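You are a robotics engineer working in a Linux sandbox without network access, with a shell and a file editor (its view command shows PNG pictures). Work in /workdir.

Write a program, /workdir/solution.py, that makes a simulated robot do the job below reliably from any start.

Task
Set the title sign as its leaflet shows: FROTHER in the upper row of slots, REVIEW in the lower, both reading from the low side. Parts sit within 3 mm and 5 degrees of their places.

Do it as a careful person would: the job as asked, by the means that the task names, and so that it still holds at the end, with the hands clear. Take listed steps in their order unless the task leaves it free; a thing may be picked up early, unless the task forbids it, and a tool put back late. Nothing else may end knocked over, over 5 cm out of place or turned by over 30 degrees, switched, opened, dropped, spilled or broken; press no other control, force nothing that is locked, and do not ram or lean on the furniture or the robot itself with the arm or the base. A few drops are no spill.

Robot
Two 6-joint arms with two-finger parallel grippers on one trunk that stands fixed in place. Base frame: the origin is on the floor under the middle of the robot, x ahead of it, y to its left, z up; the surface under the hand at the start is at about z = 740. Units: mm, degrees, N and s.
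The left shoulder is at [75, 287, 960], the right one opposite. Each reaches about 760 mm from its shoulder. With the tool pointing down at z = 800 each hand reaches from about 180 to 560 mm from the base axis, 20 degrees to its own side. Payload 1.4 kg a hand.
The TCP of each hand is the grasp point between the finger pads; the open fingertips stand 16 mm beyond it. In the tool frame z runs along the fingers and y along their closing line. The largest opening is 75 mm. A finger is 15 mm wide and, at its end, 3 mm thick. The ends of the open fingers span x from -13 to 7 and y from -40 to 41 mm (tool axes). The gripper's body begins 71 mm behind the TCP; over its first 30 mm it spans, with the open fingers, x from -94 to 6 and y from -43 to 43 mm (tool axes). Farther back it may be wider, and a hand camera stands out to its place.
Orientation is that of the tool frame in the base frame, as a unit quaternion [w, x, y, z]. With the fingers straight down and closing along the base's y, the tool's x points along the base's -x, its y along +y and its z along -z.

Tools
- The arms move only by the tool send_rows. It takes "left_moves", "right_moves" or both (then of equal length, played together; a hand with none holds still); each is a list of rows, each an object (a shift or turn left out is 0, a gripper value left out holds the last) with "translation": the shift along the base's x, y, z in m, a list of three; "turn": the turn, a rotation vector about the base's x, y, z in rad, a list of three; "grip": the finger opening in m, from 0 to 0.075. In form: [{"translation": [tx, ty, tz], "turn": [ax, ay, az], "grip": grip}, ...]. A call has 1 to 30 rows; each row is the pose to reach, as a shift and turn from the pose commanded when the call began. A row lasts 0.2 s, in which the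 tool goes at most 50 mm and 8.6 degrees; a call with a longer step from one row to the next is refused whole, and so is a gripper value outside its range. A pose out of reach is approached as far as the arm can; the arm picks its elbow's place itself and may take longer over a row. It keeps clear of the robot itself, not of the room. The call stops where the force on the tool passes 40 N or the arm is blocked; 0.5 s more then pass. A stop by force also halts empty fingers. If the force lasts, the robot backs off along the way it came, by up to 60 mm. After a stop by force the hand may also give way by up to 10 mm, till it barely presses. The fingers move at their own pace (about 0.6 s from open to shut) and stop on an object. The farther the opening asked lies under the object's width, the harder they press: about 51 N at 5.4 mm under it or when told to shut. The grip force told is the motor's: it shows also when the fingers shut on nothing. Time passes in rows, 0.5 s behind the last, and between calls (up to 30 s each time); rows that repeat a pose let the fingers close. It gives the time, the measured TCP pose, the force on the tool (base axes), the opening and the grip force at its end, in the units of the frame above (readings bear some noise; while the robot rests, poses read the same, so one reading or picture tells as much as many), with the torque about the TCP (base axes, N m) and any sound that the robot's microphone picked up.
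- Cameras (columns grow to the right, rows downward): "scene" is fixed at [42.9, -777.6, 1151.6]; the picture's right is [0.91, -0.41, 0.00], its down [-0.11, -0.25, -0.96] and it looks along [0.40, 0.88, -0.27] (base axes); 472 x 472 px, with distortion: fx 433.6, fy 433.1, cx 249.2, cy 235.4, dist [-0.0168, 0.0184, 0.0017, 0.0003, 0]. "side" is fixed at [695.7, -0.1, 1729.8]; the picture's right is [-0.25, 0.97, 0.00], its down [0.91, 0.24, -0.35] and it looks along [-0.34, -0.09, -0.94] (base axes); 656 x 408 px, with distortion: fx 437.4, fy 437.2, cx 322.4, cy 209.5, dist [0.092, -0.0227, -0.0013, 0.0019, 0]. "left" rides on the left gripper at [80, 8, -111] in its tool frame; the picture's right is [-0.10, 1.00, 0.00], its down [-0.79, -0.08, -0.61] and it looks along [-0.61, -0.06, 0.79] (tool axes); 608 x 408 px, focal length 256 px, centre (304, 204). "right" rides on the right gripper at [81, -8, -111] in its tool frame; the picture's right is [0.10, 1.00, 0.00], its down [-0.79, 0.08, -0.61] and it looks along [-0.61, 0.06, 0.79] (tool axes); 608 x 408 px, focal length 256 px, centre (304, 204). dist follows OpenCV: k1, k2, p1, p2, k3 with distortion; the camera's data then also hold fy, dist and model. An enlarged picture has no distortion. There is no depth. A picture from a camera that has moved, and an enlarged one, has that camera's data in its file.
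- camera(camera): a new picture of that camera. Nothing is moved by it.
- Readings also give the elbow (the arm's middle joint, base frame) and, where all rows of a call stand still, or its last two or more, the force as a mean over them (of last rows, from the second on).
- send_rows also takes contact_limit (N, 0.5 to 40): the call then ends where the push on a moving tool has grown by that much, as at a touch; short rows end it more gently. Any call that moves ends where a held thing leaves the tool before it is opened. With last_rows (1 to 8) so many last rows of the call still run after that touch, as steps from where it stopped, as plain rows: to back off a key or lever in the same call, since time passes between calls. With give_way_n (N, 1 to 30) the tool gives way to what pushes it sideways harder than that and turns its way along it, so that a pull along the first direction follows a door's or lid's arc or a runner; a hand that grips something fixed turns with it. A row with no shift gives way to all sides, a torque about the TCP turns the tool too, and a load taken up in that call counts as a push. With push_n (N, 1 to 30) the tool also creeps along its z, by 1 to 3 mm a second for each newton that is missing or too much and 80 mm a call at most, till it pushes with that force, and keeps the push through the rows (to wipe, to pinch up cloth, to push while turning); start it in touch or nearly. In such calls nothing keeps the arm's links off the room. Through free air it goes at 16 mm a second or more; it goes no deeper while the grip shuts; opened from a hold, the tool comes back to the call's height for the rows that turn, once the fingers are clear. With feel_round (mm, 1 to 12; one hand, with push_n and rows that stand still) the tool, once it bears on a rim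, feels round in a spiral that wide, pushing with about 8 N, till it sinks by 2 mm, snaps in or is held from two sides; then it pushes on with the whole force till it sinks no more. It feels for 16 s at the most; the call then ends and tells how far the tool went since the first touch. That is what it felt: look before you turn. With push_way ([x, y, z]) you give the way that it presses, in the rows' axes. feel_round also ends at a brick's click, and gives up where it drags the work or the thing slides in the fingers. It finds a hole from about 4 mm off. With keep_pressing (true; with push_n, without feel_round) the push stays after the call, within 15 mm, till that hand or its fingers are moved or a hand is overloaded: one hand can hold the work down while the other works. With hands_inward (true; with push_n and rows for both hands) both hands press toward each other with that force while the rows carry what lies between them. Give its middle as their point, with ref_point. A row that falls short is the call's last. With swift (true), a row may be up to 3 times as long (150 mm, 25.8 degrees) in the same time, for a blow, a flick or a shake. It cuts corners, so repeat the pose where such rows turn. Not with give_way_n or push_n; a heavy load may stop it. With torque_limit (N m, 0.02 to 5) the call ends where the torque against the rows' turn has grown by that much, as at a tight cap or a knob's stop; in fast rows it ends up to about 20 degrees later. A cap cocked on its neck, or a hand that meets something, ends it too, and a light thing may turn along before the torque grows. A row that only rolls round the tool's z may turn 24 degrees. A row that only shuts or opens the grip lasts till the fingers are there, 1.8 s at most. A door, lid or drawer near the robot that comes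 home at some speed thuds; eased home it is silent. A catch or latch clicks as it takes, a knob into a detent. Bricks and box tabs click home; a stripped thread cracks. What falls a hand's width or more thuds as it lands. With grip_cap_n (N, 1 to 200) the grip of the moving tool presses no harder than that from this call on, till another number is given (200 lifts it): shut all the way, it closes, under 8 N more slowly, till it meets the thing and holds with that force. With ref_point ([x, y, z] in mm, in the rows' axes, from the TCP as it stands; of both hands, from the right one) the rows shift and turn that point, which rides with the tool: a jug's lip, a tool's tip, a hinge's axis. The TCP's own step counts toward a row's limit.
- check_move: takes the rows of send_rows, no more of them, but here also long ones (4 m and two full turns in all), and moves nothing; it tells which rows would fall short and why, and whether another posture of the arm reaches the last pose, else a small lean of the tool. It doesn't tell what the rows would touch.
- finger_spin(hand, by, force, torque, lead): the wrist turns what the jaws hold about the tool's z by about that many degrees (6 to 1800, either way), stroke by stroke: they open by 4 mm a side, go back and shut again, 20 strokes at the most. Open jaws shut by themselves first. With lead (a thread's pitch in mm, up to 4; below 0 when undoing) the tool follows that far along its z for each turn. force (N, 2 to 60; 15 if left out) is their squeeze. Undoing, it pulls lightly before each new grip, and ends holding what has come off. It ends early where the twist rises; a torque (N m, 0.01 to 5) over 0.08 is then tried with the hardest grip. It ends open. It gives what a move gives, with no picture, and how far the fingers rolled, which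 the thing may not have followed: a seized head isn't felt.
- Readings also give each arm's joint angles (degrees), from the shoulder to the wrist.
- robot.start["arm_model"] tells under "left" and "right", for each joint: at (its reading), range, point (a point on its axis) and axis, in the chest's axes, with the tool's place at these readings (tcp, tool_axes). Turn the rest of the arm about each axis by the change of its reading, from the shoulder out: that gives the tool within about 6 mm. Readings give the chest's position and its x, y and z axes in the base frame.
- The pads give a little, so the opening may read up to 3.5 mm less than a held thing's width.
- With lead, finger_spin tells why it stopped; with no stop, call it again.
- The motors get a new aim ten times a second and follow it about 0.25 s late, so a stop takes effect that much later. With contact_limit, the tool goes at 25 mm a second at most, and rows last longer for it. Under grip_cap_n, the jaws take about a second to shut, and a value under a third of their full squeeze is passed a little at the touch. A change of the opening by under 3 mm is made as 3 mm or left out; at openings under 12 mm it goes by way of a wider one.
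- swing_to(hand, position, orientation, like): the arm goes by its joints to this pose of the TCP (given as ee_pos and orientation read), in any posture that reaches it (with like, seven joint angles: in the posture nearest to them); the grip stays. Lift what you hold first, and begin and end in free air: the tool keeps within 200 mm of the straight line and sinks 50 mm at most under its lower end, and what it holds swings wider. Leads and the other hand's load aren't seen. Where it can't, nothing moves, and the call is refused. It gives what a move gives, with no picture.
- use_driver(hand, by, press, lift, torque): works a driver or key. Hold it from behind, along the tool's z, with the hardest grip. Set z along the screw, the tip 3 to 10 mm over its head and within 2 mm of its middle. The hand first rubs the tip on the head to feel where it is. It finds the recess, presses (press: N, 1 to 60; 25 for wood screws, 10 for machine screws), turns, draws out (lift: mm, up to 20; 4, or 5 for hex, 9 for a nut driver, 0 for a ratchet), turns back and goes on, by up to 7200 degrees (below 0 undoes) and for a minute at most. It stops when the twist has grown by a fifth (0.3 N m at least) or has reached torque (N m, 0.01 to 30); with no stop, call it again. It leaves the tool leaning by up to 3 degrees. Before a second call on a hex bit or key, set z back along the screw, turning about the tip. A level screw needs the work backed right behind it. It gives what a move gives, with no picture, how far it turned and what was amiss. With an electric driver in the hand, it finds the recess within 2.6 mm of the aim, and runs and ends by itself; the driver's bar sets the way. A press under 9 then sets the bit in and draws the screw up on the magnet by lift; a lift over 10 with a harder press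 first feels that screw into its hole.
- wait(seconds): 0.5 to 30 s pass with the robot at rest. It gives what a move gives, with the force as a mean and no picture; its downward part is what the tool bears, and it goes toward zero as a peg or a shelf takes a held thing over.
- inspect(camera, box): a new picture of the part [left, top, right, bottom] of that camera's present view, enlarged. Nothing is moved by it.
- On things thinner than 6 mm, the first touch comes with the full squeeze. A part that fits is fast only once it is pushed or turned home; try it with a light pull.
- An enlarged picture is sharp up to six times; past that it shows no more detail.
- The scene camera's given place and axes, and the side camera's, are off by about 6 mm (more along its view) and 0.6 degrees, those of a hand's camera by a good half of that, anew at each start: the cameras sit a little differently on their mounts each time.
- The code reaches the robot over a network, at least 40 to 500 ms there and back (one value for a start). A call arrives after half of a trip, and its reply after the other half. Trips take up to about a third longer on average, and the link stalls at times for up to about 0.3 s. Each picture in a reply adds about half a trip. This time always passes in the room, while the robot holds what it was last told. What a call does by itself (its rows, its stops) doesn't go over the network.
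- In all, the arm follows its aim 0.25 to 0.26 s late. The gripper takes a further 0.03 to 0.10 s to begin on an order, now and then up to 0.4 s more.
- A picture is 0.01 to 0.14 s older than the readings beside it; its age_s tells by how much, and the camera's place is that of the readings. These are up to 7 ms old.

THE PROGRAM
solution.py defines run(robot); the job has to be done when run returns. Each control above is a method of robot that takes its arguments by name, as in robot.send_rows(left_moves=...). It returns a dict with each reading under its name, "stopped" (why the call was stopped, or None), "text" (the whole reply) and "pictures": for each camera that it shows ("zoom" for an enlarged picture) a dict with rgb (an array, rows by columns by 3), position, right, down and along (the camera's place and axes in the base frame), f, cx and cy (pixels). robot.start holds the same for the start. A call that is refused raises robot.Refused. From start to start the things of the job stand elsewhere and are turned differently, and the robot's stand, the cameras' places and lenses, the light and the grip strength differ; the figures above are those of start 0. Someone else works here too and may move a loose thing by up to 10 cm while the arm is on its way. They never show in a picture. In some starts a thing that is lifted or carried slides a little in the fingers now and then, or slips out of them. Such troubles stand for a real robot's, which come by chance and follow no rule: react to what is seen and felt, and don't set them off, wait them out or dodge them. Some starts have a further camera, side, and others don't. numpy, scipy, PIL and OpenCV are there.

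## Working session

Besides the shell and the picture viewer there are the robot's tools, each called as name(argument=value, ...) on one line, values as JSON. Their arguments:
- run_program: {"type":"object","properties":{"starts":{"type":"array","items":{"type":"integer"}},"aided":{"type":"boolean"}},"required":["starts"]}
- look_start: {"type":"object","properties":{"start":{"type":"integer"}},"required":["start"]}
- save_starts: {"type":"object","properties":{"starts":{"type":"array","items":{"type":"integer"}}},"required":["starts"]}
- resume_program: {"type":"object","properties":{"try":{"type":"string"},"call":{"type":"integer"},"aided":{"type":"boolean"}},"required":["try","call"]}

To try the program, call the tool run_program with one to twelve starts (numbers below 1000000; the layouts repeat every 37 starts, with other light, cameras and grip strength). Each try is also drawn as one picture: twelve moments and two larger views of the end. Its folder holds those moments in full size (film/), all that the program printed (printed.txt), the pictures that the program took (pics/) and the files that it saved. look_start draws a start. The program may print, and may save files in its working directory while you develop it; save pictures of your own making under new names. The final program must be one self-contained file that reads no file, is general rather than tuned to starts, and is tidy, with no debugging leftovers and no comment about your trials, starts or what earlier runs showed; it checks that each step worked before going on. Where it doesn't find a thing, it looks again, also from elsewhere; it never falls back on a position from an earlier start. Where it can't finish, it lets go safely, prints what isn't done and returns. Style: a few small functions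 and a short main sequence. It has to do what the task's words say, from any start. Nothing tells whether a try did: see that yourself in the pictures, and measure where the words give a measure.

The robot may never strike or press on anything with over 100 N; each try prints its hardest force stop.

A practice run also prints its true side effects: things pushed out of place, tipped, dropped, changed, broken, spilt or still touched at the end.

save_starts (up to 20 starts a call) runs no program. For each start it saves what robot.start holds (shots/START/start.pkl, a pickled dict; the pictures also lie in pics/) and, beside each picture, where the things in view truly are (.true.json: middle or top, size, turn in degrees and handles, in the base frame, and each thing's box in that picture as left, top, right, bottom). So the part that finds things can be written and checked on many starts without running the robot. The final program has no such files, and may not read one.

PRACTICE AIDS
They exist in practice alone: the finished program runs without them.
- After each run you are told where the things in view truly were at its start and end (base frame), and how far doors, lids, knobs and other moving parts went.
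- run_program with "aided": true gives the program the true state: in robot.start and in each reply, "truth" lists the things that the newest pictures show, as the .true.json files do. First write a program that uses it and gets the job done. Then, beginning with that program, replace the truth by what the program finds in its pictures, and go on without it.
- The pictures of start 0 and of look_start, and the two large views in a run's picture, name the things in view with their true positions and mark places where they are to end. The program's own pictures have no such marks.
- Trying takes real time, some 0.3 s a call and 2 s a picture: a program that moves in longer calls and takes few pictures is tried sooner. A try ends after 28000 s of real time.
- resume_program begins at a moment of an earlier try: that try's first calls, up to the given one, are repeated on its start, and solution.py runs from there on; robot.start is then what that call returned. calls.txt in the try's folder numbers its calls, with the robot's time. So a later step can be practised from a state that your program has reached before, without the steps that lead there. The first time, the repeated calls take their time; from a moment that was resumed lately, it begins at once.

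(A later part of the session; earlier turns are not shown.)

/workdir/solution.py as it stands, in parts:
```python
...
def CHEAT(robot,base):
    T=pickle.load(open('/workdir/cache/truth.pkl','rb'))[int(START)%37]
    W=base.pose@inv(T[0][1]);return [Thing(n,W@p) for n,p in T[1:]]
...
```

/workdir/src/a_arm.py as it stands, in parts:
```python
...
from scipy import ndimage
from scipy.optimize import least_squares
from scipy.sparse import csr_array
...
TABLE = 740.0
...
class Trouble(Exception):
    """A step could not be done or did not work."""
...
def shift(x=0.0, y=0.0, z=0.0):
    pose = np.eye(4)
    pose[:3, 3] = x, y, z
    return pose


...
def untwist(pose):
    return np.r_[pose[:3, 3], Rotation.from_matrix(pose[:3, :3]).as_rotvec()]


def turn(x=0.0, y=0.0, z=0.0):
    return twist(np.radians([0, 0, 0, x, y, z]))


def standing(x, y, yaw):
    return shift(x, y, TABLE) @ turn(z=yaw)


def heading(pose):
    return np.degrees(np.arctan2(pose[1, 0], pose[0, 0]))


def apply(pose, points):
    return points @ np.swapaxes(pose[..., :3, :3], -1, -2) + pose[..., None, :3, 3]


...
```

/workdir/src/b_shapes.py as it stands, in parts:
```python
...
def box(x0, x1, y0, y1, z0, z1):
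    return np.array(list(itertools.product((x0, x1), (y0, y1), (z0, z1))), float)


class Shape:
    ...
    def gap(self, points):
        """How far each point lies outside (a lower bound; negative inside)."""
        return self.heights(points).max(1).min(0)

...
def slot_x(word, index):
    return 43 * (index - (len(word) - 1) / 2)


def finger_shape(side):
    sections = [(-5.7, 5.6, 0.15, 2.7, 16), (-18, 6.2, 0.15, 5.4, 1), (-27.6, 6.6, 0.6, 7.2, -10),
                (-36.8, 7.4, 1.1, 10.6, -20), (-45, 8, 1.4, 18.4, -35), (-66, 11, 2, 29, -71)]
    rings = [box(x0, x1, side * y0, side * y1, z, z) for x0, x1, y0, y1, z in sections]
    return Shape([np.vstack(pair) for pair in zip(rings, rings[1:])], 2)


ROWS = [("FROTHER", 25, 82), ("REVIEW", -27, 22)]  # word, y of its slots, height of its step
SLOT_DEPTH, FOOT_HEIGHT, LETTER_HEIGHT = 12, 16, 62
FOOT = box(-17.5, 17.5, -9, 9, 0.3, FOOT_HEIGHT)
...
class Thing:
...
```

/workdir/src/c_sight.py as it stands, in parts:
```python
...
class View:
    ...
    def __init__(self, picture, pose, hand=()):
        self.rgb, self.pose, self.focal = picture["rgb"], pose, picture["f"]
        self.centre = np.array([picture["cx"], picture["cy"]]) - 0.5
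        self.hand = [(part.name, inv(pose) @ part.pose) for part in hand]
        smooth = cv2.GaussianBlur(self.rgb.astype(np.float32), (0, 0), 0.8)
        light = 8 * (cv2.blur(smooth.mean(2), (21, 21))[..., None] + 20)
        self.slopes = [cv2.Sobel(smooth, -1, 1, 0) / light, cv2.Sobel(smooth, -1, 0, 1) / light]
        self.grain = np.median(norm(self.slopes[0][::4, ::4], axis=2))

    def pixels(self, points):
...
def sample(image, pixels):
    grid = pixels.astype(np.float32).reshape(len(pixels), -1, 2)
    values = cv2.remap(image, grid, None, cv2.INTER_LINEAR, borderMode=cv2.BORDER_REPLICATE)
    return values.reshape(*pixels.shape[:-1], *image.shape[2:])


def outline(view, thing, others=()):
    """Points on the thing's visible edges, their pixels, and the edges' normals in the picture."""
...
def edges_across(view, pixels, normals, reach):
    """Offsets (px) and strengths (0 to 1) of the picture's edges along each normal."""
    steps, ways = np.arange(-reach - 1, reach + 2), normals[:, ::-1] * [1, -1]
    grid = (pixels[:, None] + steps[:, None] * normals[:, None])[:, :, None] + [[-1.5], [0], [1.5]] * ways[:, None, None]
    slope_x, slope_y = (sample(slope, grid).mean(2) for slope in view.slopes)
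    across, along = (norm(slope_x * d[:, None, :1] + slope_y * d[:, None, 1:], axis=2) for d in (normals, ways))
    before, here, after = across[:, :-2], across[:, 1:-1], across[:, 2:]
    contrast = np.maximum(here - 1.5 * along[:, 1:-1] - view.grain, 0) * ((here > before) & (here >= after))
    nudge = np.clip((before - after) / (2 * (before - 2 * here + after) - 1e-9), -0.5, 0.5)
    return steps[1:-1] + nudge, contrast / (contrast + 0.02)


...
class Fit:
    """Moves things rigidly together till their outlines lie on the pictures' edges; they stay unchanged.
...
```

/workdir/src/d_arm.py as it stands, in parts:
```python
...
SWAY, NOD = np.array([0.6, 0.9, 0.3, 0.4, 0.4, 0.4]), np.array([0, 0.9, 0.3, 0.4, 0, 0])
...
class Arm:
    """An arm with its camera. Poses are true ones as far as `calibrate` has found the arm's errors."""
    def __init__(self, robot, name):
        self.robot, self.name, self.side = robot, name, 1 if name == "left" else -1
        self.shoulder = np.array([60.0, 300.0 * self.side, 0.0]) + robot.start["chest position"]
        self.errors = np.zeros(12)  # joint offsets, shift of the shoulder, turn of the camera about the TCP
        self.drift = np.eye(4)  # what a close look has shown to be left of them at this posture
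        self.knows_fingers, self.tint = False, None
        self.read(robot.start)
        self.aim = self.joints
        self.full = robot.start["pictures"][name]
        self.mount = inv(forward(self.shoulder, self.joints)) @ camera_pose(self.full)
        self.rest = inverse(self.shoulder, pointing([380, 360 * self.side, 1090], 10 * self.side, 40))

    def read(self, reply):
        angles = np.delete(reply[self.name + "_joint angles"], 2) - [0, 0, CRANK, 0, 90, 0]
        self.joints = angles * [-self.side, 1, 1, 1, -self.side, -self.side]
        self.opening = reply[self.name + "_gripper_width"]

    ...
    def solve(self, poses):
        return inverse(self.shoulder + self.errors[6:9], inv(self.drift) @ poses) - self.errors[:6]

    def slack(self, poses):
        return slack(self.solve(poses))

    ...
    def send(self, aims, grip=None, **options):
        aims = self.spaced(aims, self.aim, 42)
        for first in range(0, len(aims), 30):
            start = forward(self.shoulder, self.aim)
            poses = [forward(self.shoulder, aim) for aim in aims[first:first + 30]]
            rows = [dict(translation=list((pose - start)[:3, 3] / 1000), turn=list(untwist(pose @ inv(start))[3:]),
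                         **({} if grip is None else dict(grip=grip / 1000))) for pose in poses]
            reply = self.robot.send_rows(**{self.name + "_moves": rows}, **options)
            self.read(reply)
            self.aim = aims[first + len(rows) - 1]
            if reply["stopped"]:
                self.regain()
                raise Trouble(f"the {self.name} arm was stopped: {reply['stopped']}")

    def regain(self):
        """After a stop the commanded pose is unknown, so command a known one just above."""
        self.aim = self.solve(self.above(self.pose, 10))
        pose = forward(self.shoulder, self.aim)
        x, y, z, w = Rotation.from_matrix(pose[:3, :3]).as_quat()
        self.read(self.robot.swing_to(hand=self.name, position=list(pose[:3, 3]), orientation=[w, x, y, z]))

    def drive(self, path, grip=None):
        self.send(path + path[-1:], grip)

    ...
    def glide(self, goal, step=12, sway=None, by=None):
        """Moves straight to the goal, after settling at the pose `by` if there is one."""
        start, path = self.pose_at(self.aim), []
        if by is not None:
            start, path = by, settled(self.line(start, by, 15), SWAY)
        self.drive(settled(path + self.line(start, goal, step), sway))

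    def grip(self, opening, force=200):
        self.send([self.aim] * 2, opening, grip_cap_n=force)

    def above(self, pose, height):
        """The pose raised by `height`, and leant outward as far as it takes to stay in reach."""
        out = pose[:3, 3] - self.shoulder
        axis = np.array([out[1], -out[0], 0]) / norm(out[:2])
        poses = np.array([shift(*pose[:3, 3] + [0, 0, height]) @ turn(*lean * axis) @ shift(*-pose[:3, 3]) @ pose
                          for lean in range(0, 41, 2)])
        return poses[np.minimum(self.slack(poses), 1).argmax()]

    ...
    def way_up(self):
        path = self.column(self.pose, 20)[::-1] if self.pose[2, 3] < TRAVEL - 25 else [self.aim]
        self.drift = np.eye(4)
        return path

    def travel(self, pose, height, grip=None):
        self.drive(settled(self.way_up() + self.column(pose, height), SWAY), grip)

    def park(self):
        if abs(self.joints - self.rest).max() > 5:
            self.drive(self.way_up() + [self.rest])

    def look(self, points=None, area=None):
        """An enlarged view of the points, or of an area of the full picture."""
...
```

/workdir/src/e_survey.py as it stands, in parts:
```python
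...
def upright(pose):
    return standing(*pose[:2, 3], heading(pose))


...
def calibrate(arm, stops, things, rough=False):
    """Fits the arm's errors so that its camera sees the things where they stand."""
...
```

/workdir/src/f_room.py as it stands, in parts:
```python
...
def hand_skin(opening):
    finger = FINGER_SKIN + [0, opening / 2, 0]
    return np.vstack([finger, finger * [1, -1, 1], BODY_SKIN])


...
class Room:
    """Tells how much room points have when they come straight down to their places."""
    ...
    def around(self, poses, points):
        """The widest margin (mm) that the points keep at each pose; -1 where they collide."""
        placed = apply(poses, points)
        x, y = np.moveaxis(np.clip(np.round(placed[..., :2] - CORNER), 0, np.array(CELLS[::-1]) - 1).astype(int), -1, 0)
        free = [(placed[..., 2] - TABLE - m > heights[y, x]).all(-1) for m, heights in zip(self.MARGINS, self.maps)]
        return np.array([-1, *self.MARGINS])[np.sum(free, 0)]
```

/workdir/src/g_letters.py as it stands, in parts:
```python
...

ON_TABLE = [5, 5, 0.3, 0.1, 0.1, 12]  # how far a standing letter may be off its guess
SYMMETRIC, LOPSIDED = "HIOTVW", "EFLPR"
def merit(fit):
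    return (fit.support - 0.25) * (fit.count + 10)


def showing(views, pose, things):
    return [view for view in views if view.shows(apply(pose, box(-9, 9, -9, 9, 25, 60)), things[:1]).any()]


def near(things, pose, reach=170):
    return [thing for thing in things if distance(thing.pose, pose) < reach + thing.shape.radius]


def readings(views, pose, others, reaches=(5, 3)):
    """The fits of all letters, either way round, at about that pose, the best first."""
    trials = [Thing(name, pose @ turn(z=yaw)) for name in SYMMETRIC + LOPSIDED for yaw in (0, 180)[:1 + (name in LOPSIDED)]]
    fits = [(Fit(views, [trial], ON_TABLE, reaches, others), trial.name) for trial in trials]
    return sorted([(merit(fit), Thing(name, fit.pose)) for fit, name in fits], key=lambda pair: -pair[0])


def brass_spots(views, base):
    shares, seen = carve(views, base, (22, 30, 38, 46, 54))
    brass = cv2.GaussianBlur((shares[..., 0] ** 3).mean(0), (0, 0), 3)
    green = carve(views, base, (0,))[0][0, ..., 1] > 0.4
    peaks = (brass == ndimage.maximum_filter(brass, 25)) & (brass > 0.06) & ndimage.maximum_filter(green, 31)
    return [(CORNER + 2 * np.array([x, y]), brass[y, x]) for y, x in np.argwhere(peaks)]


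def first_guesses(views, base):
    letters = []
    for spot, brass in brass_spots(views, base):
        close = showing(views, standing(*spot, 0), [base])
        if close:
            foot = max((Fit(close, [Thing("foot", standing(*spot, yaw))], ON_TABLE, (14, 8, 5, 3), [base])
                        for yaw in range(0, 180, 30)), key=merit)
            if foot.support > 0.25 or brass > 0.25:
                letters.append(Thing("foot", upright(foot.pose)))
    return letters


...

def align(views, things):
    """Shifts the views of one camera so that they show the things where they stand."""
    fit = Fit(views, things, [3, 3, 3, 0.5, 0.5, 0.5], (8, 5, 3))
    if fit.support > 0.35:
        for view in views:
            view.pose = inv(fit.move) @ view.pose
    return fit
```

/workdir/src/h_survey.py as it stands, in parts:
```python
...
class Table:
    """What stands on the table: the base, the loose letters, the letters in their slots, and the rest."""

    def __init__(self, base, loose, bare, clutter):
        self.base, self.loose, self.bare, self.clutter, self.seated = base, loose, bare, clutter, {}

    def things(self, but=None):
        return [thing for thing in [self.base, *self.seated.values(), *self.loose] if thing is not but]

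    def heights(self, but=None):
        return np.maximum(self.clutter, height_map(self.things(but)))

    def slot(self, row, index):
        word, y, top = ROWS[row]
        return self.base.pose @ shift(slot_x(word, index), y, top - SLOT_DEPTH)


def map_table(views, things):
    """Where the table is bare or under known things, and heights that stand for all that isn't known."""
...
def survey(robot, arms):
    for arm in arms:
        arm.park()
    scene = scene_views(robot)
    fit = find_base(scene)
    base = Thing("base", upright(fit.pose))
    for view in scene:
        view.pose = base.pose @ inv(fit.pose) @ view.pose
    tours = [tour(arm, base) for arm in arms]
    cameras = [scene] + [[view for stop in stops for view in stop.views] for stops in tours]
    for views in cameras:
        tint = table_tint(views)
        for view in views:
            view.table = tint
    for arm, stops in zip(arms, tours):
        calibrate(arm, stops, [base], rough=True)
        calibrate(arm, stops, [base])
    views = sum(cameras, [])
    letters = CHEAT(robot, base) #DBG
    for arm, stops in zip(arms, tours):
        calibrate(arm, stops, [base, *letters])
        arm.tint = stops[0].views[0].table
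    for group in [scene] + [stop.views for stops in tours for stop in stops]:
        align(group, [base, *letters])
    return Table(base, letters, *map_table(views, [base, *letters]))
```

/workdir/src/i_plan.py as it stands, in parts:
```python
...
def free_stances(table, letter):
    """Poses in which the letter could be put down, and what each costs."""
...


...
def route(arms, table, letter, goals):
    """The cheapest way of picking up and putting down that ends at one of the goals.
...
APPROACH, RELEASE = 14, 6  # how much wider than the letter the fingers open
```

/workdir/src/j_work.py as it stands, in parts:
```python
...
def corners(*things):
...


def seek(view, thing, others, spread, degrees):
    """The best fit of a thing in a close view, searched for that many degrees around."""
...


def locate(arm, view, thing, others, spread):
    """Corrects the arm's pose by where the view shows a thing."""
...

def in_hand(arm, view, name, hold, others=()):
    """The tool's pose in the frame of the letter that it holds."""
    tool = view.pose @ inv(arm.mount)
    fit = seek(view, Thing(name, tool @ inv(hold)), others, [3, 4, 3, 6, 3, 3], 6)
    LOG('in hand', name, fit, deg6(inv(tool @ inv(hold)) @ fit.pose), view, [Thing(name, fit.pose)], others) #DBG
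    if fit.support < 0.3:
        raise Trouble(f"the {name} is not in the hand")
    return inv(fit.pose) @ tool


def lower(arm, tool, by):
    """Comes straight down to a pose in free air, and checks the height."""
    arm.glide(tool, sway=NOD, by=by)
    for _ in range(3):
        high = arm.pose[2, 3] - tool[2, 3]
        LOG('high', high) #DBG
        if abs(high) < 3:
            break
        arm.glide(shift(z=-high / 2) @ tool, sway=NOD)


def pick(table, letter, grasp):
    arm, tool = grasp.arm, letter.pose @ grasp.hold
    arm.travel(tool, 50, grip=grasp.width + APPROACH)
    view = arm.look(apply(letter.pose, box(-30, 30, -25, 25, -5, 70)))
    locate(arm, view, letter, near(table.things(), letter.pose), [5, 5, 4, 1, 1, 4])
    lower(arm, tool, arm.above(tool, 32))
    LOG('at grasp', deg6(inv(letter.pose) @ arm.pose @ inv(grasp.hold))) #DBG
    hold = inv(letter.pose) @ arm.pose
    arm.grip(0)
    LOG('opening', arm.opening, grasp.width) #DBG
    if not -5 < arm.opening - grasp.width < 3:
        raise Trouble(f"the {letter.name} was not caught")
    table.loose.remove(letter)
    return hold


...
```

```bash
cd /workdir; python3 - <<'E'
import re
def sub(f,a,b):
    s=open('src/'+f).read(); assert s.count(a)==1,(f,a,s.count(a)); open('src/'+f,'w').write(s.replace(a,b))
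sub('c_sight.py','''        self.slopes = [cv2.Sobel(smooth, -1, 1, 0) / light, cv2.Sobel(smooth, -1, 0, 1) / light]
        self.grain = np.median(norm(self.slopes[0][::4, ::4], axis=2))
''','''        self.slopes = [np.int16(5000 * cv2.Sobel(smooth, -1, *order) / light) for order in ((1, 0), (0, 1))]
        self.grain = np.median(norm(self.slopes[0][::4, ::4] / 5000, axis=2))
''')
sub('c_sight.py','(sample(slope, grid).mean(2) for slope in view.slopes)','(sample(slope, grid).mean(2, np.float32) / 5000 for slope in view.slopes)')
sub('a_arm.py','from scipy.optimize import least_squares','from scipy.optimize import least_squares, linear_sum_assignment')
sub('d_arm.py','''                self.regain()
                raise''','''                self.aim = self.joints
                raise''')
sub('d_arm.py','''        """After a stop the commanded pose is unknown, so command a known one just above."""
        self.aim = self.solve(self.above(self.pose, 10))
''','''        """After a stop the commanded pose is unknown, so lift the hand and command a known one."""
        self.drive(self.way_up())
''')
sub('d_arm.py','''self.knows_fingers, self.tint = False, None''','''self.knows_fingers, self.tint = False, None
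        self.held, self.hold = None, None  # the letter in the hand, and the tool's pose in its frame''')
sub('b_shapes.py','''SLOT_DEPTH, FOOT_HEIGHT''','''PLACES = [(row, index) for row, (word, _, _) in enumerate(ROWS) for index in range(len(word))]
SLOT_DEPTH, FOOT_HEIGHT''')
s=open('src/g_letters.py').read()
a=s.index('def readings');b=s.index('def brass_spots')
s=s[:a]+'''def readings(views, pose, others, spread):
    """For each letter, the better of its fits either way round at about that pose."""
    return {name: max((Fit(views, [Thing(name, pose @ turn(z=yaw))], spread, (6, 3), others)
                       for yaw in (0, 180)[:1 + (name in LOPSIDED)]), key=merit) for name in SYMMETRIC + LOPSIDED}


'''+s[b:]
a=s.index('def first_guesses');b=s.index('def align')
s=s[:a]+'''def feet_on_table(views, base):
    feet = []
    for spot, brass in brass_spots(views, base):
        close = showing(views, standing(*spot, 0), [base])
        if close and base.shape.gap(apply(inv(base.pose), np.array([[*spot, TABLE + 5]])))[0] > 0:
            foot = max((Fit(close, [Thing("foot", standing(*spot, yaw))], ON_TABLE, (14, 8, 5, 3), [base])
                        for yaw in range(0, 180, 30)), key=merit)
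            if foot.support > 0.25 or brass > 0.25:
                feet.append(Thing("foot", upright(foot.pose)))
    return feet


def feet_in_slots(views, base):
    feet = []
    for place in PLACES:
        pose = slot(base, place)
        fit = max((Fit(showing(views, pose, []), [Thing(wanted(place), shift(z=z) @ pose)], IN_SLOT, (6, 3), [base])
                   for z in (0, SLOT_DEPTH)), key=merit)
        LOG('slot', place, fit, merit(fit), deg6(inv(pose) @ fit.pose)) #DBG
        if fit.support > 0.3:
            feet.append(Thing("foot", fit.pose))
    return feet


def name_letters(views, base, feet):
    """Tells which letter stands on each foot; where it is close, the letters that the sign needs are preferred."""
    found = [readings(showing(views, foot.pose, [base]), foot.pose,
                      [base] + [other for other in near(feet, foot.pose) if other is not foot],
                      IN_SLOT if foot.pose[2, 3] > TABLE + 5 else ON_TABLE) for foot in feet]
    found = [fits for fits in found if max(map(merit, fits.values())) > 20]
    names = [max(fits, key=lambda name: merit(fits[name])) for fits in found]
    gains = np.array([[max(merit(fits[wanted(place)]) - merit(fits[name]) + 20, 0) for place in PLACES]
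                      for fits, name in zip(found, names)]).reshape(-1, len(PLACES))
    for i, j in zip(*linear_sum_assignment(gains, maximize=True)):
        names[i] = wanted(PLACES[j]) if gains[i, j] else names[i]
    LOG('named', *['%s:%.0f/%+.0f' % (n, merit(f[n]), merit(f[n]) - max(merit(f[k]) for k in f if k != n)) for n, f in zip(names, found)]) #DBG
    return [Thing(name, fits[name].pose) for fits, name in zip(found, names)]


'''+s[b:]
s=s.replace('''ON_TABLE = [5, 5, 0.3, 0.1, 0.1, 12]  # how far a standing letter may be off its guess''','''ON_TABLE, IN_SLOT = [5, 5, 0.3, 0.1, 0.1, 12], [1, 1, 3, 1, 1, 1]  # how far a letter may be off its guess''')
open('src/g_letters.py','w').write(s)
sub('b_shapes.py','''def finger_shape(side):''','''def slot(base, place):
    """The pose of a letter that sits in that place of the base."""
    word, y, top = ROWS[place[0]]
    return base.pose @ shift(slot_x(word, place[1]), y, top - SLOT_DEPTH)


def wanted(place):
    return ROWS[place[0]][0][place[1]]


def finger_shape(side):''')
sub('h_survey.py','''    def __init__(self, base, loose, bare, clutter):
        self.base, self.loose, self.bare, self.clutter, self.seated = base, loose, bare, clutter, {}
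''','''    def __init__(self, base, letters, bare, clutter):
        self.base, self.bare, self.clutter = base, bare, clutter
        self.seated = {place: letter for place in PLACES for letter in letters if letter.name == wanted(place)
                       and any(sits_at(letter.pose, goal) for goal in self.goals(place))}
        self.loose = [letter for letter in letters if letter not in self.seated.values()]
''')
sub('h_survey.py','''    def slot(self, row, index):
        word, y, top = ROWS[row]
        return self.base.pose @ shift(slot_x(word, index), y, top - SLOT_DEPTH)
''','''    def goals(self, place):
        return [slot(self.base, place) @ turn(z=yaw) for yaw in (0, 180)[:1 + (wanted(place) in SYMMETRIC)]]

    def unfilled(self):
        return [place for place in PLACES if place not in self.seated]


def sits_at(pose, goal):
    off = untwist(inv(goal) @ pose)
    return norm(off[:2]) < 6 and off[2] < 5 and norm(off[3:]) < np.radians(6)
''')
s=open('src/h_survey.py').read()
a=s.index('    letters = CHEAT')
s=s[:a]+'''    feet = feet_on_table(views, base)
    for arm, stops in zip(arms, tours):
        calibrate(arm, stops, [base, *feet])
        arm.tint = stops[0].views[0].table
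    for group in [scene] + [stop.views for stops in tours for stop in stops]:
        align(group, [base, *feet])
    letters = name_letters(views, base, feet_on_table(views, base) + feet_in_slots(views, base))
    return Table(base, letters, *map_table(views, [base, *letters]))
'''
open('src/h_survey.py','w').write(s)

s=open('src/j_work.py').read()
a=s.index('def in_hand');b=s.index('def lower')
s=s[:a]+'''def held_letter(arm):
    return Thing(arm.held, arm.pose @ inv(arm.hold))


def check_hold(arm, view, others=()):
    """Sees how the letter lies in the hand."""
    tool = view.pose @ inv(arm.mount)
    fit = seek(view, Thing(arm.held, tool @ inv(arm.hold)), others, [3, 4, 3, 6, 3, 3], 6)
    LOG('in hand', arm.held, fit, deg6(inv(tool @ inv(arm.hold)) @ fit.pose), view, [Thing(arm.held, fit.pose)], others) #DBG
    if fit.support < 0.3:
        raise Trouble(f"the {arm.held} is not seen in the hand")
    arm.hold = inv(fit.pose) @ tool


'''+s[b:]
a=s.index('    hold = inv(letter.pose) @ arm.pose')
s=s[:a]+'''    arm.hold = inv(letter.pose) @ arm.pose
    arm.grip(0)
    LOG('opening', arm.opening, grasp.width) #DBG
    if not -5 < arm.opening - grasp.width < 3:
        arm.grip(grasp.width + APPROACH)
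        raise Trouble(f"the {letter.name} was not caught")
    arm.held = letter.name
    table.loose.remove(letter)


def let_go(arm, play):
    letter = held_letter(arm)
    arm.grip(arm.opening + 2 + play)
    arm.held = None
    arm.drive(arm.way_up())
    return letter


def put_down(table, arm, stance):
    arm.travel(stance @ arm.hold, 30)
    check_hold(arm, arm.look(corners(held_letter(arm))))
    arm.glide(shift(z=-9) @ stance @ arm.hold, step=5)
    LOG('down', deg6(inv(stance) @ held_letter(arm).pose)) #DBG
    letter = let_go(arm, APPROACH)
    table.loose.append(Thing(letter.name, upright(letter.pose)))


def height_over(table, arm, goal):
    """Looks at the held letter and the base. Gives the letter's height over the floor of its slot."""
    view = arm.look(np.vstack([corners(held_letter(arm)), apply(goal, box(-55, 55, -25, 25, 0, SLOT_DEPTH))]))
    locate(arm, view, table.base, [held_letter(arm), *table.seated.values()], [4, 4, 4, 1, 1, 1])
    check_hold(arm, view, [table.base])
    LOG('offset', deg6(inv(goal) @ held_letter(arm).pose)) #DBG
    return (held_letter(arm).pose - goal)[2, 3]


def wiggle(arm, tool):
    """Sinks to the tool pose in small sways and taps, so that the foot finds its slot."""
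    out = (tool[:3, 3] - arm.shoulder) * [1, 1, 0]
    out, up, rows = out / norm(out), np.array([0, 0, 1]), np.arange(26)[:, None]
    sways = 6 * np.sin(rows * np.pi / 2) * np.cross(up, out) + 2 * np.sin(rows * np.pi / 3.5) * out + 5 * (-1) ** rows * up
    moves = np.interp(rows, [-1, 2, 20, 25], [0, 1, 1, 0]) * sways + np.interp(rows, [0, 21], [SLOT_DEPTH + 4, -4]) * up
    arm.glide(shift(z=SLOT_DEPTH + 12) @ tool, sway=SWAY)
    arm.drive(list(arm.solve(np.array([shift(*move) @ tool for move in moves]))))


def insert(table, arm, place, goal):
    hover = SLOT_DEPTH + 22
    arm.travel(goal @ arm.hold, hover)
    for miss in (0, 0, 1.5, -1.5, 0, 3, -3):
        height_over(table, arm, goal)
        wiggle(arm, goal @ shift(y=miss) @ arm.hold)
        if height_over(table, arm, goal) < 6:
            table.seated[place] = Thing(let_go(arm, RELEASE).name, goal)
            return
        LOG('MISS', miss) #DBG
        arm.glide(shift(z=hover) @ goal @ arm.hold, sway=SWAY)
    raise Trouble(f"the {arm.held} doesn't go into its slot")
'''
open('src/j_work.py','w').write(s)
open('src/k_main.py','w').write('''

# ---------------------------------------------------------------- the job

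def set_letter(arms, table, place):
    """Brings a letter to its place, by way of the table where it has to be gripped anew."""
    for _ in range(5):
        ways = [(*route(arms, table, letter, table.goals(place)), letter)
                for letter in table.loose if letter.name == wanted(place)]
        cost, grasp, release, letter = min(ways, key=lambda way: way[0], default=[None] * 4)
        if grasp is None:
            break
        LOG('=====', letter.name, cost, grasp.arm.name, grasp.width, letter.pose[:2, 3], '->', release[:3, 3], np.degrees(np.arccos(-grasp.hold[2, 2]))) #DBG
        arms[grasp.arm is arms[0]].park()
        pick(table, letter, grasp)
        if release[2, 3] > TABLE + 5:
            return insert(table, grasp.arm, place, release)
        put_down(table, grasp.arm, release)
    LOG('NO ROUTE', place) #DBG


def free_hand(arm, table):
    """Lifts the hand, and puts down what it still holds."""
    arm.regain()
    if arm.held and arm.opening > 5:
        letter, room = held_letter(arm), Room(table.heights())
        stances = sorted(free_stances(table, letter), key=lambda pair: pair[1])
        put_down(table, arm, next(stance for stance, _ in stances if arm.slack(stance @ arm.hold) > 5
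                                  and room.around(stance @ arm.hold, hand_skin(arm.opening + APPROACH)) >= 4))
    arm.held = None


def main(robot):
    arms, table = [Arm(robot, name) for name in ("left", "right")], None
    for _ in range(4):
        try:
            if table:
                for arm in arms:
                    free_hand(arm, table)
            table = survey(robot, arms)
            SURVEYED(table) #DBG
            if not table.unfilled():
                break
            for place in table.unfilled():
                set_letter(arms, table, place)
        except (Trouble, robot.Refused) as trouble:
            print(trouble)
            LOG('TROUBLE', trouble) #DBG
    for arm in arms:
        arm.park()
    print("unfilled", table.unfilled())
''')
E
cat > src/dev_common.py <<'E'

import os,pickle,time
np.set_printoptions(precision=1,suppress=True,linewidth=200)
START=os.getcwd().split('start')[-1];NPIC=[0];REC=[None]
def deg6(P): d=untwist(P);return np.r_[d[:3],np.degrees(d[3:])]
def LOG(*a):
    out=[]
    for i,x in enumerate(a):
        if isinstance(x,Fit): out.append('s%.2f n%d'%(x.support,x.count))
        elif isinstance(x,View):
            im=(255*(x.rgb[:,:,::-1]/255.)**0.7).astype(np.uint8).copy()
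            for t in a[i+1]:
                for px,py in outline(x,t,[o for o in a[i+2] if o.name!=t.name])[1]: cv2.circle(im,(int(px*16),int(py*16)),14,(0,0,255),-1,cv2.LINE_AA,4)
            NPIC[0]+=1;cv2.imwrite('d%03d.jpg'%NPIC[0],im,[1,90]);out.append('#%d'%NPIC[0]);break
        elif isinstance(x,float): out.append('%.1f'%x)
        else: out.append(str(x))
    open('log.txt','a').write('%d '%(REC[0].n if REC[0] else 0)+' '.join(out)+'\n')
def SURVEYED(T):
    LOG('SURVEY base',T.base.pose[:2,3],heading(T.base.pose),'seated',''.join(l.name for l in T.seated.values()),'loose',*['%s(%.0f,%.0f,%.0f)'%(l.name,*l.pose[:2,3],heading(l.pose)) for l in T.loose])
    pickle.dump(dict(base=T.base.pose,letters=[(l.name,l.pose) for l in T.things()[1:]],bare=T.bare,clutter=T.clutter),open('table%d.pkl'%REC[0].n,'wb'))
class Recorder:
    def __init__(s,robot):
        s.r,s.n,s.Refused,s.start=robot,0,robot.Refused,robot.start;REC[0]=s
        if robot.start['t']>1:
            robot.start['pictures']={n:robot.camera(camera=n)['pictures'][n] for n in('left','right','scene')}
            robot.start.setdefault('chest position',[0,0,960.])
        pickle.dump(robot.start,open('start.pkl','wb'))
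    def __getattr__(s,m):
        def call(**k):
            r=getattr(s.r,m)(**k);s.n+=1
            d={a:b for a,b in r.items() if a!='pictures'};d['pictures']={c:{a:b for a,b in p.items() if a!='rgb'} for c,p in r.get('pictures',{}).items()}
            pickle.dump((m,k,d),open('rec.pkl','ab'));return r
        return call
def run(robot):
    import traceback
    try: globals().get('dev',main)(Recorder(robot))
    except Exception: LOG(traceback.format_exc());print('EXC')
E
cat > core.py <<'E'
import glob,os,sys
_skip=os.environ.get('UPTO','z')
def LOG(*a):
    if os.environ.get('V'): print(*['s%.2f n%d'%(x.support,x.count) if isinstance(x,Fit) else '%.1f'%x if isinstance(x,float) else x for x in a if not isinstance(x,(View,list))])
def SURVEYED(T): pass
for _f in sorted(glob.glob('/workdir/src/?_*.py')):
    if os.path.basename(_f)[0]<=_skip: exec(compile(open(_f).read(),_f,'exec'))
np.set_printoptions(precision=2,suppress=True,linewidth=200)
def bright(rgb): return (255*(rgb[:,:,::-1]/255.)**0.6).astype(np.uint8).copy()
def draw(v,things,others=(),im=None,col=(0,0,255),r=10):
    if im is None: im=bright(v.rgb)
    for t in things:
        for x,y in outline(v,t,list(others)+list(things))[1]: cv2.circle(im,(int(x*16),int(y*16)),r,col,-1,cv2.LINE_AA,4)
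    return im
def deg6(P): d=untwist(P);return np.r_[d[:3],np.degrees(d[3:])]
def truth_things(truth):
    out=[]
    for t in truth:
        if 'centre' not in t: continue
        if 'sign base' in t['name']: out.insert(0,Thing('base',standing(*t['centre'][:2],t['yaw'])))
        elif 'letter block' in t['name']: out.append(Thing(t['name'][0].upper(),standing(*t['centre'][:2],t['yaw'])))
    return out
def sheet(ims,n,path='/workdir/v/a.jpg',scale=1):
    ims=list(ims)+[ims[0]*0]*(-len(ims)%n)
    im=np.vstack([np.hstack(ims[i:i+n]) for i in range(0,len(ims),n)])
    cv2.imwrite(path,cv2.resize(im,None,fx=scale,fy=scale,interpolation=cv2.INTER_AREA),[1,88])
E
./mk.sh dev_common.py; python3 -c "import solution"
```

```text
(no output)
```

run_program(starts=[0,6,22,16])

```text
start 0: the program ran to its end; ended at 862 s after 405 calls; force stops 0; side effects: none; picture: runs/020_start0/film.png
truly, at the start (base frame, mm): stepped sign base middle [559.0, -8.0, 781.0], turned -89.0 degrees; f letter block middle [434.0, 145.0, 771.0], turned -93.0 degrees; r letter block middle [331.0, 81.0, 771.0], turned 94.0 degrees; o letter block middle [299.0, 147.0, 771.0], turned 64.0 degrees; t letter block middle [375.0, 94.0, 771.0], turned -52.0 degrees; h letter block middle [357.0, 163.0, 771.0], turned -173.0 degrees; e letter block middle [327.0, -99.0, 771.0], turned 112.0 degrees; r letter block middle [456.0, -162.0, 771.0], turned 173.0 degrees; r letter block middle [420.0, -112.0, 771.0], turned -25.0 degrees; e letter block middle [357.0, -23.0, 771.0], turned -70.0 degrees; v letter block middle [423.0, -35.0, 771.0], turned -64.0 degrees; i letter block middle [367.0, -179.0, 771.0], turned -158.0 degrees; e letter block middle [471.0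, 54.0, 771.0], turned 60.0 degrees; w letter block middle [246.0, -87.0, 771.0], turned -41.0 degrees; l letter block middle [280.0, -180.0, 771.0], turned -71.0 degrees; p letter block middle [280.0, 45.0, 771.0], turned -75.0 degrees
truly, at the end (base frame, mm): stepped sign base middle [559.0, -8.0, 781.0], turned -89.0 degrees; f letter block middle [581.0, 121.0, 842.0], turned -89.0 degrees; r letter block middle [530.0, 99.0, 782.0], turned -88.0 degrees; o letter block middle [583.0, 35.0, 842.0], turned 92.0 degrees; t letter block middle [584.0, -8.0, 842.0], turned -88.0 degrees; h letter block middle [585.0, -50.0, 842.0], turned 91.0 degrees; e letter block middle [531.0, 55.0, 782.0], turned -89.0 degrees; r letter block middle [582.0, 78.0, 842.0], turned -89.0 degrees; r letter block middle [586.0, -137.0, 842.0], turned -88.0 degrees; e letter block middle [586.0, -94.0, 842.0], turned -89.0 degrees; v letter block middle [532.0, 13.0, 782.0], turned -90.0 degrees; i letter block middle [532.0, -30.0, 782.0], turned 92.0 degrees; e letter block middle [533.0, -74.0, 782.0], turned -89.0 degrees; w letter block middle [534.0, -116.0, 782.0], turned 92.0 degrees; address label middle [505.0, -360.0, 815.0], turned -90.0 degrees; tamper box middle [335.0, -325.0, 760.0], turned 0.0 degrees
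the R doesn't go into its slot
unfilled []

start 6: the program ran to its end; ended at 506 s after 282 calls; force stops 0; side effects: none; picture: runs/020_start6/film.png
truly, at the start (base frame, mm): stepped sign base middle [565.0, -26.0, 781.0], turned -88.0 degrees; f letter block middle [536.0, -222.0, 771.0], turned 54.0 degrees; r letter block middle [432.0, 52.0, 771.0], turned -5.0 degrees; o letter block middle [272.0, 53.0, 771.0], turned 76.0 degrees; t letter block middle [430.0, -338.0, 771.0], turned 133.0 degrees; h letter block middle [418.0, 115.0, 771.0], turned 14.0 degrees; e letter block middle [425.0, -48.0, 771.0], turned 3.0 degrees; r letter block middle [352.0, -37.0, 771.0], turned 24.0 degrees; r letter block middle [369.0, 61.0, 771.0], turned 169.0 degrees; e letter block middle [465.0, -187.0, 771.0], turned -160.0 degrees; v letter block middle [409.0, -176.0, 771.0], turned -86.0 degrees; i letter block middle [297.0, -124.0, 771.0], turned 101.0 degrees; e letter block middle [453.0, -5.0, 771.0], turned 15.0 degrees; w letter block middle [269.0, 113.0, 771.0], turned 167.0 degrees; orange t-shirt middle [310.0, 445.0, 749.0], its own corners (two of the hem, then the upper outer ends) [[338.0, 460.0, 748.0], [416.0, 539.0, 755.0], [390.0, 220.0, 741.0], [411.0, 512.0, 748.0]], the middle of its top edge [434.0, 475.0, 742.0], 46% lying open; l letter block middle [280.0, -230.0, 771.0], turned -71.0 degrees
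truly, at the end (base frame, mm): stepped sign base middle [565.0, -26.0, 781.0], turned -88.0 degrees; f letter block middle [586.0, 104.0, 842.0], turned -89.0 degrees; r letter block middle [432.0, 52.0, 771.0], turned -5.0 degrees; o letter block middle [272.0, 53.0, 771.0], turned 76.0 degrees; t letter block middle [430.0, -338.0, 771.0], turned 133.0 degrees; h letter block middle [418.0, 115.0, 771.0], turned 14.0 degrees; e letter block middle [425.0, -48.0, 771.0], turned 3.0 degrees; r letter block middle [352.0, -37.0, 771.0], turned 24.0 degrees; r letter block middle [587.0, 61.0, 842.0], turned -88.0 degrees; e letter block middle [465.0, -187.0, 771.0], turned -160.0 degrees; v letter block middle [409.0, -176.0, 771.0], turned -86.0 degrees; i letter block middle [297.0, -124.0, 771.0], turned 101.0 degrees; e letter block middle [453.0, -5.0, 771.0], turned 15.0 degrees; w letter block middle [269.0, 113.0, 771.0], turned 167.0 degrees; address label middle [505.0, -410.0, 815.0], turned -90.0 degrees; tamper box middle [335.0, -375.0, 760.0], turned 0.0 degrees
the O is not where it was
the O is not where it was
the O was not caught
the O was not caught
unfilled [(0, 2), (0, 3), (0, 4), (0, 5), (0, 6), (1, 0), (1, 1), (1, 2), (1, 3), (1, 4), (1, 5)]

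start 22: the program ran to its end; ended at 1048 s after 442 calls; force stops 0; side effects: none; picture: runs/020_start22/film.png
truly, at the start (base frame, mm): stepped sign base middle [565.0, -54.0, 781.0], turned -87.0 degrees; f letter block middle [510.0, -276.0, 771.0], turned -96.0 degrees; r letter block middle [356.0, -13.0, 771.0], turned -82.0 degrees; o letter block middle [473.0, -232.0, 771.0], turned 175.0 degrees; t letter block middle [407.0, -169.0, 771.0], turned 13.0 degrees; h letter block middle [428.0, -94.0, 771.0], turned 169.0 degrees; e letter block middle [475.0, -37.0, 771.0], turned 146.0 degrees; r letter block middle [345.0, 56.0, 771.0], turned -94.0 degrees; r letter block middle [397.0, 109.0, 771.0], turned -172.0 degrees; e letter block middle [417.0, 42.0, 771.0], turned -114.0 degrees; v letter block middle [461.0, -152.0, 771.0], turned -69.0 degrees; i letter block middle [319.0, -290.0, 771.0], turned 88.0 degrees; e letter block middle [346.0, -174.0, 771.0], turned 129.0 degrees; w letter block middle [362.0, -85.0, 771.0], turned -56.0 degrees; p letter block middle [280.0, -5.0, 771.0], turned -75.0 degrees; capsule sleeve middle [345.0, -465.0, 760.0], turned 0.0 degrees
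truly, at the end (base frame, mm): stepped sign base middle [565.0, -54.0, 781.0], turned -87.0 degrees; f letter block middle [584.0, 76.0, 842.0], turned -88.0 degrees; r letter block middle [595.0, -182.0, 842.0], turned -87.0 degrees; o letter block middle [588.0, -10.0, 842.0], turned 93.0 degrees; t letter block middle [589.0, -52.0, 842.0], turned -87.0 degrees; h letter block middle [591.0, -96.0, 842.0], turned 93.0 degrees; e letter block middle [535.0, 9.0, 782.0], turned -88.0 degrees; r letter block middle [586.0, 33.0, 842.0], turned -87.0 degrees; r letter block middle [533.0, 52.0, 782.0], turned -87.0 degrees; e letter block middle [380.0, -31.0, 748.0], turned -5.0 degrees; v letter block middle [537.0, -33.0, 782.0], turned -87.0 degrees; i letter block middle [539.0, -76.0, 782.0], turned 92.0 degrees; e letter block middle [593.0, -139.0, 842.0], turned -88.0 degrees; w letter block middle [542.0, -162.0, 782.0], turned -87.0 degrees; address label middle [505.0, -410.0, 815.0], turned -90.0 degrees; tamper box middle [335.0, -375.0, 760.0], turned 0.0 degrees
the right arm was stopped: stopped in row 6 (right hand): the held thing left the tool; the commanded pose is now the measured one
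the right arm can't reach
unfilled [(1, 4)]

start 16: the program ran to its end; ended at 738 s after 323 calls; force stops 0; side effects: none; picture: runs/020_start16/film.png
truly, at the start (base frame, mm): stepped sign base middle [548.0, -77.0, 781.0], turned -82.0 degrees; f letter block middle [365.0, -17.0, 771.0], turned -85.0 degrees; r letter block middle [344.0, -185.0, 771.0], turned -24.0 degrees; o letter block middle [385.0, 98.0, 771.0], turned -31.0 degrees; t letter block middle [568.0, 126.0, 771.0], turned -23.0 degrees; h letter block middle [287.0, -105.0, 771.0], turned -77.0 degrees; e letter block middle [436.0, -296.0, 771.0], turned -94.0 degrees; r letter block middle [367.0, 33.0, 771.0], turned 3.0 degrees; r letter block middle [265.0, -296.0, 771.0], turned 61.0 degrees; e letter block middle [430.0, -96.0, 771.0], turned -174.0 degrees; v letter block middle [428.0, 1.0, 771.0], turned 60.0 degrees; i letter block middle [358.0, -251.0, 771.0], turned -179.0 degrees; e letter block middle [421.0, -247.0, 771.0], turned 161.0 degrees; w letter block middle [402.0, -144.0, 771.0], turned -112.0 degrees; l letter block middle [280.0, -230.0, 771.0], turned -71.0 degrees; orange t-shirt middle [310.0, 445.0, 749.0], its own corners (two of the hem, then the upper outer ends) [[338.0, 460.0, 748.0], [416.0, 539.0, 755.0], [390.0, 220.0, 741.0], [411.0, 512.0, 748.0]], the middle of its top edge [434.0, 475.0, 742.0], 46% lying open
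truly, at the end (base frame, mm): stepped sign base middle [548.0, -77.0, 781.0], turned -82.0 degrees; f letter block middle [555.0, 54.0, 842.0], turned -83.0 degrees; r letter block middle [589.0, -202.0, 842.0], turned -82.0 degrees; o letter block middle [567.0, -31.0, 842.0], turned -82.0 degrees; t letter block middle [572.0, -73.0, 842.0], turned -83.0 degrees; h letter block middle [578.0, -116.0, 842.0], turned -82.0 degrees; e letter block middle [584.0, -159.0, 842.0], turned -82.0 degrees; r letter block middle [561.0, 12.0, 842.0], turned -82.0 degrees; r letter block middle [506.0, 26.0, 782.0], turned -82.0 degrees; e letter block middle [513.0, -17.0, 782.0], turned -83.0 degrees; v letter block middle [518.0, -60.0, 782.0], turned 98.0 degrees; i letter block middle [524.0, -102.0, 782.0], turned 98.0 degrees; e letter block middle [530.0, -145.0, 782.0], turned -83.0 degrees; w letter block middle [535.0, -188.0, 782.0], turned -82.0 degrees; address label middle [505.0, -410.0, 815.0], turned -90.0 degrees; tamper box middle [335.0, -375.0, 760.0], turned 0.0 degrees
unfilled []
```

```bash
cd /workdir; cat runs/020_start6/log.txt | grep -v "slot (" | cut -c1-260
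```

```text
56 named T:622/+174 F:1102/+114 L:479/+143 E:1062/+138 V:1098/+491 I:745/+247 E:1144/+98 R:942/+92 E:1032/+102 P:708/+63 O:521/+252 R:1047/+95 R:935/+111 W:551/+456 H:726/+206
56 SURVEY base [564.8 -22.9] -87.7 seated  loose T(431,-336,133) F(537,-220,54) L(280,-228,-71) E(466,-185,-160) V(409,-174,94) I(297,-122,101) E(425,-46,3) R(351,-35,24) E(452,-2,16) P(279,-3,-74) O(271,56,76) R(431,55,-4) R(368,64,169) W(268,115,167) H(417,1
56 ===== F 4.9 right 32.0 [ 536.5 -220. ] -> [ 365. -100.  740.] 15.0
58 locate F s0.77 n155 [-1.1 -1.1  1.4 -1.   0.4 -0. ] #1
59 high 0.5
59 at grasp [ 0.4  1.1  0.5  0.2 -0.   0.2]
60 opening 31.2 32.0
63 in hand F s0.70 n154 [-0.1  0.4 -1.2  0.1  0.6 -0. ] #2
64 down [-2.  -0.6 -1.4 -0.2  0.5 -0.3]
66 ===== F 2.5 left 32.0 [367.  -99.4] -> [584.6 107.  810. ] 36.0
69 locate F s0.73 n177 [-1.4  2.6  1.5  0.8  0.2 -0.2] #3
70 high 1.9
70 at grasp [-0.3 -0.2  2.   0.1  0.2 -0.1]
71 opening 31.2 32.0
73 locate base s0.71 n129 [ 0.1  0.3  0.5 -0.   0.2  0.1] #4
73 in hand F s0.70 n164 [ 0.9  0.9 -1.5 -0.  -1.   0.3] #5
73 offset [-1.1 -0.1 24.7 -0.7 -0.8  0.1]
76 locate base s0.72 n113 [-0.1 -0.5 -0.7 -0.1  0.1  0.1] #6
76 in hand F s0.74 n164 [-0.  -1.   0.3 -0.3  0.   0.2] #7
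76 offset [ 0.7  1.4 10.2  0.8 -0.1  0.2]
76 MISS 0
78 locate base s0.75 n149 [-1.6  2.1  0.2  0.1  0.1  0.3] #8
78 in hand F s0.72 n164 [ 0.   0.9 -0.2  0.4  0.  -0.1] #9
78 offset [ 0.4 -0.5 31.5  0.1 -0.1 -0.4]
81 locate base s0.72 n111 [ 1.2 -1.1  0.3 -0.  -0.1 -0.1] #10
81 in hand F s0.73 n142 [-0.  -0.5  0.2 -0.1 -0.  -0.2] #11
81 offset [-0.4  0.6  1.1  0.2 -0.  -0.4]
83 ===== R 2.9 left 32.0 [367.9  63.6] -> [586.3  64.  810. ] 42.0
85 locate R s0.61 n181 [ 1.5  3.9 -0.9  1.   0.1 -0.7] #12
86 high -0.5
86 at grasp [ 1.  -0.8 -0.6 -0.2 -0.2 -0. ]
87 opening 31.2 32.0
90 locate base s0.74 n161 [-0.8  1.4  0.7  0.2  0.1  0.2] #13
90 in hand R s0.56 n179 [ 0.9 -0.6 -0.6 -0.2  0.   0.5] #14
90 offset [ 3.2 -1.4 28.5 -0.6 -0.   0.4]
93 locate base s0.66 n110 [ 0.4 -1.9 -0.9 -0.1 -0.1 -0.3] #15
93 in hand R s0.52 n157 [-0.  -0.5  0.1 -0.1  0.  -0.1] #16
93 offset [-0.5  0.9  1.   0.1 -0.   0.1]
95 ===== O 4.5 right 32.0 [271.1  55.6] -> [588.1  21.1 810. ] 36.0
98 locate O s0.33 n170 [ 1.8  2.4  2.3 -0.  -0.4  0.1] #17
98 TROUBLE the O is not where it was
153 named T:594/+187 L:441/+131 E:995/+139 V:1022/+443 I:760/+234 E:1162/+104 R:886/+90 E:1108/+97 P:709/+60 R:1126/+93 O:559/+270 W:525/+426 H:1002/+323 F:600/+78 R:742/+128
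153 SURVEY base [564.8 -23. ] -87.7 seated FR loose T(431,-336,133) L(280,-228,-71) E(466,-185,-160) V(409,-174,94) I(297,-122,101) E(425,-46,4) R(352,-35,24) E(453,-2,16) P(279,-3,-74) R(431,55,-4) O(272,56,76) W(269,115,-13) H(417,117,14)
153 ===== O 3.3 right 32.0 [271.6  55.6] -> [588.1  21.  810. ] 48.0
155 locate O s0.10 n174 [  3.7 -10.   -0.5   0.2  -0.6  -0.2] #18
155 TROUBLE the O is not where it was
210 named T:580/+186 L:445/+145 E:959/+107 V:1021/+454 I:745/+226 E:1013/+87 R:774/+81 E:965/+81 P:615/+53 R:1040/+86 O:426/+203 W:388/+324 H:912/+290 F:553/+84 R:622/+114
210 SURVEY base [564.8 -23. ] -87.7 seated FR loose T(431,-335,134) L(280,-228,-70) E(466,-185,-160) V(409,-174,94) I(297,-122,101) E(425,-46,4) R(351,-36,25) E(452,-2,16) P(279,-3,-74) R(431,55,-4) O(271,55,77) W(268,114,-13) H(417,117,14)
210 ===== O 5.0 right 32.0 [271.1  54.9] -> [588.1  21.  810. ] 36.0
212 locate O s0.49 n169 [ 0.6  3.   1.3  0.1 -0.1 -0.3] #19
213 high 37.5
214 high 37.5
215 high 35.7
216 at grasp [ 2.3 -1.9 36.2  0.2 -0.8 -0. ]
217 opening 0.0 32.0
218 TROUBLE the O was not caught
273 named T:575/+181 L:424/+129 E:969/+127 V:1033/+450 I:750/+230 E:1163/+106 R:880/+88 E:1079/+102 P:695/+52 R:1086/+89 O:511/+252 W:500/+412 H:993/+317 F:535/+70 R:715/+132
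273 SURVEY base [564.8 -23.1] -87.7 seated FR loose T(430,-336,133) L(280,-228,-71) E(466,-185,-160) V(409,-174,94) I(297,-122,101) E(425,-46,4) R(352,-35,25) E(453,-3,16) P(279,-3,-74) R(431,55,-4) O(271,55,77) W(268,115,-13) H(417,117,14)
273 ===== O 5.0 right 32.0 [271.2  55.4] -> [588.   20.9 810. ] 36.0
275 locate O s0.42 n169 [ 0.1  3.6  1.9  0.1 -0.  -0.1] #20
276 high 36.9
277 high 36.9
278 high 35.8
279 at grasp [ 1.6  0.3 35.7  0.2 -0.5 -0.1]
280 opening 0.0 32.0
281 TROUBLE the O was not caught
```

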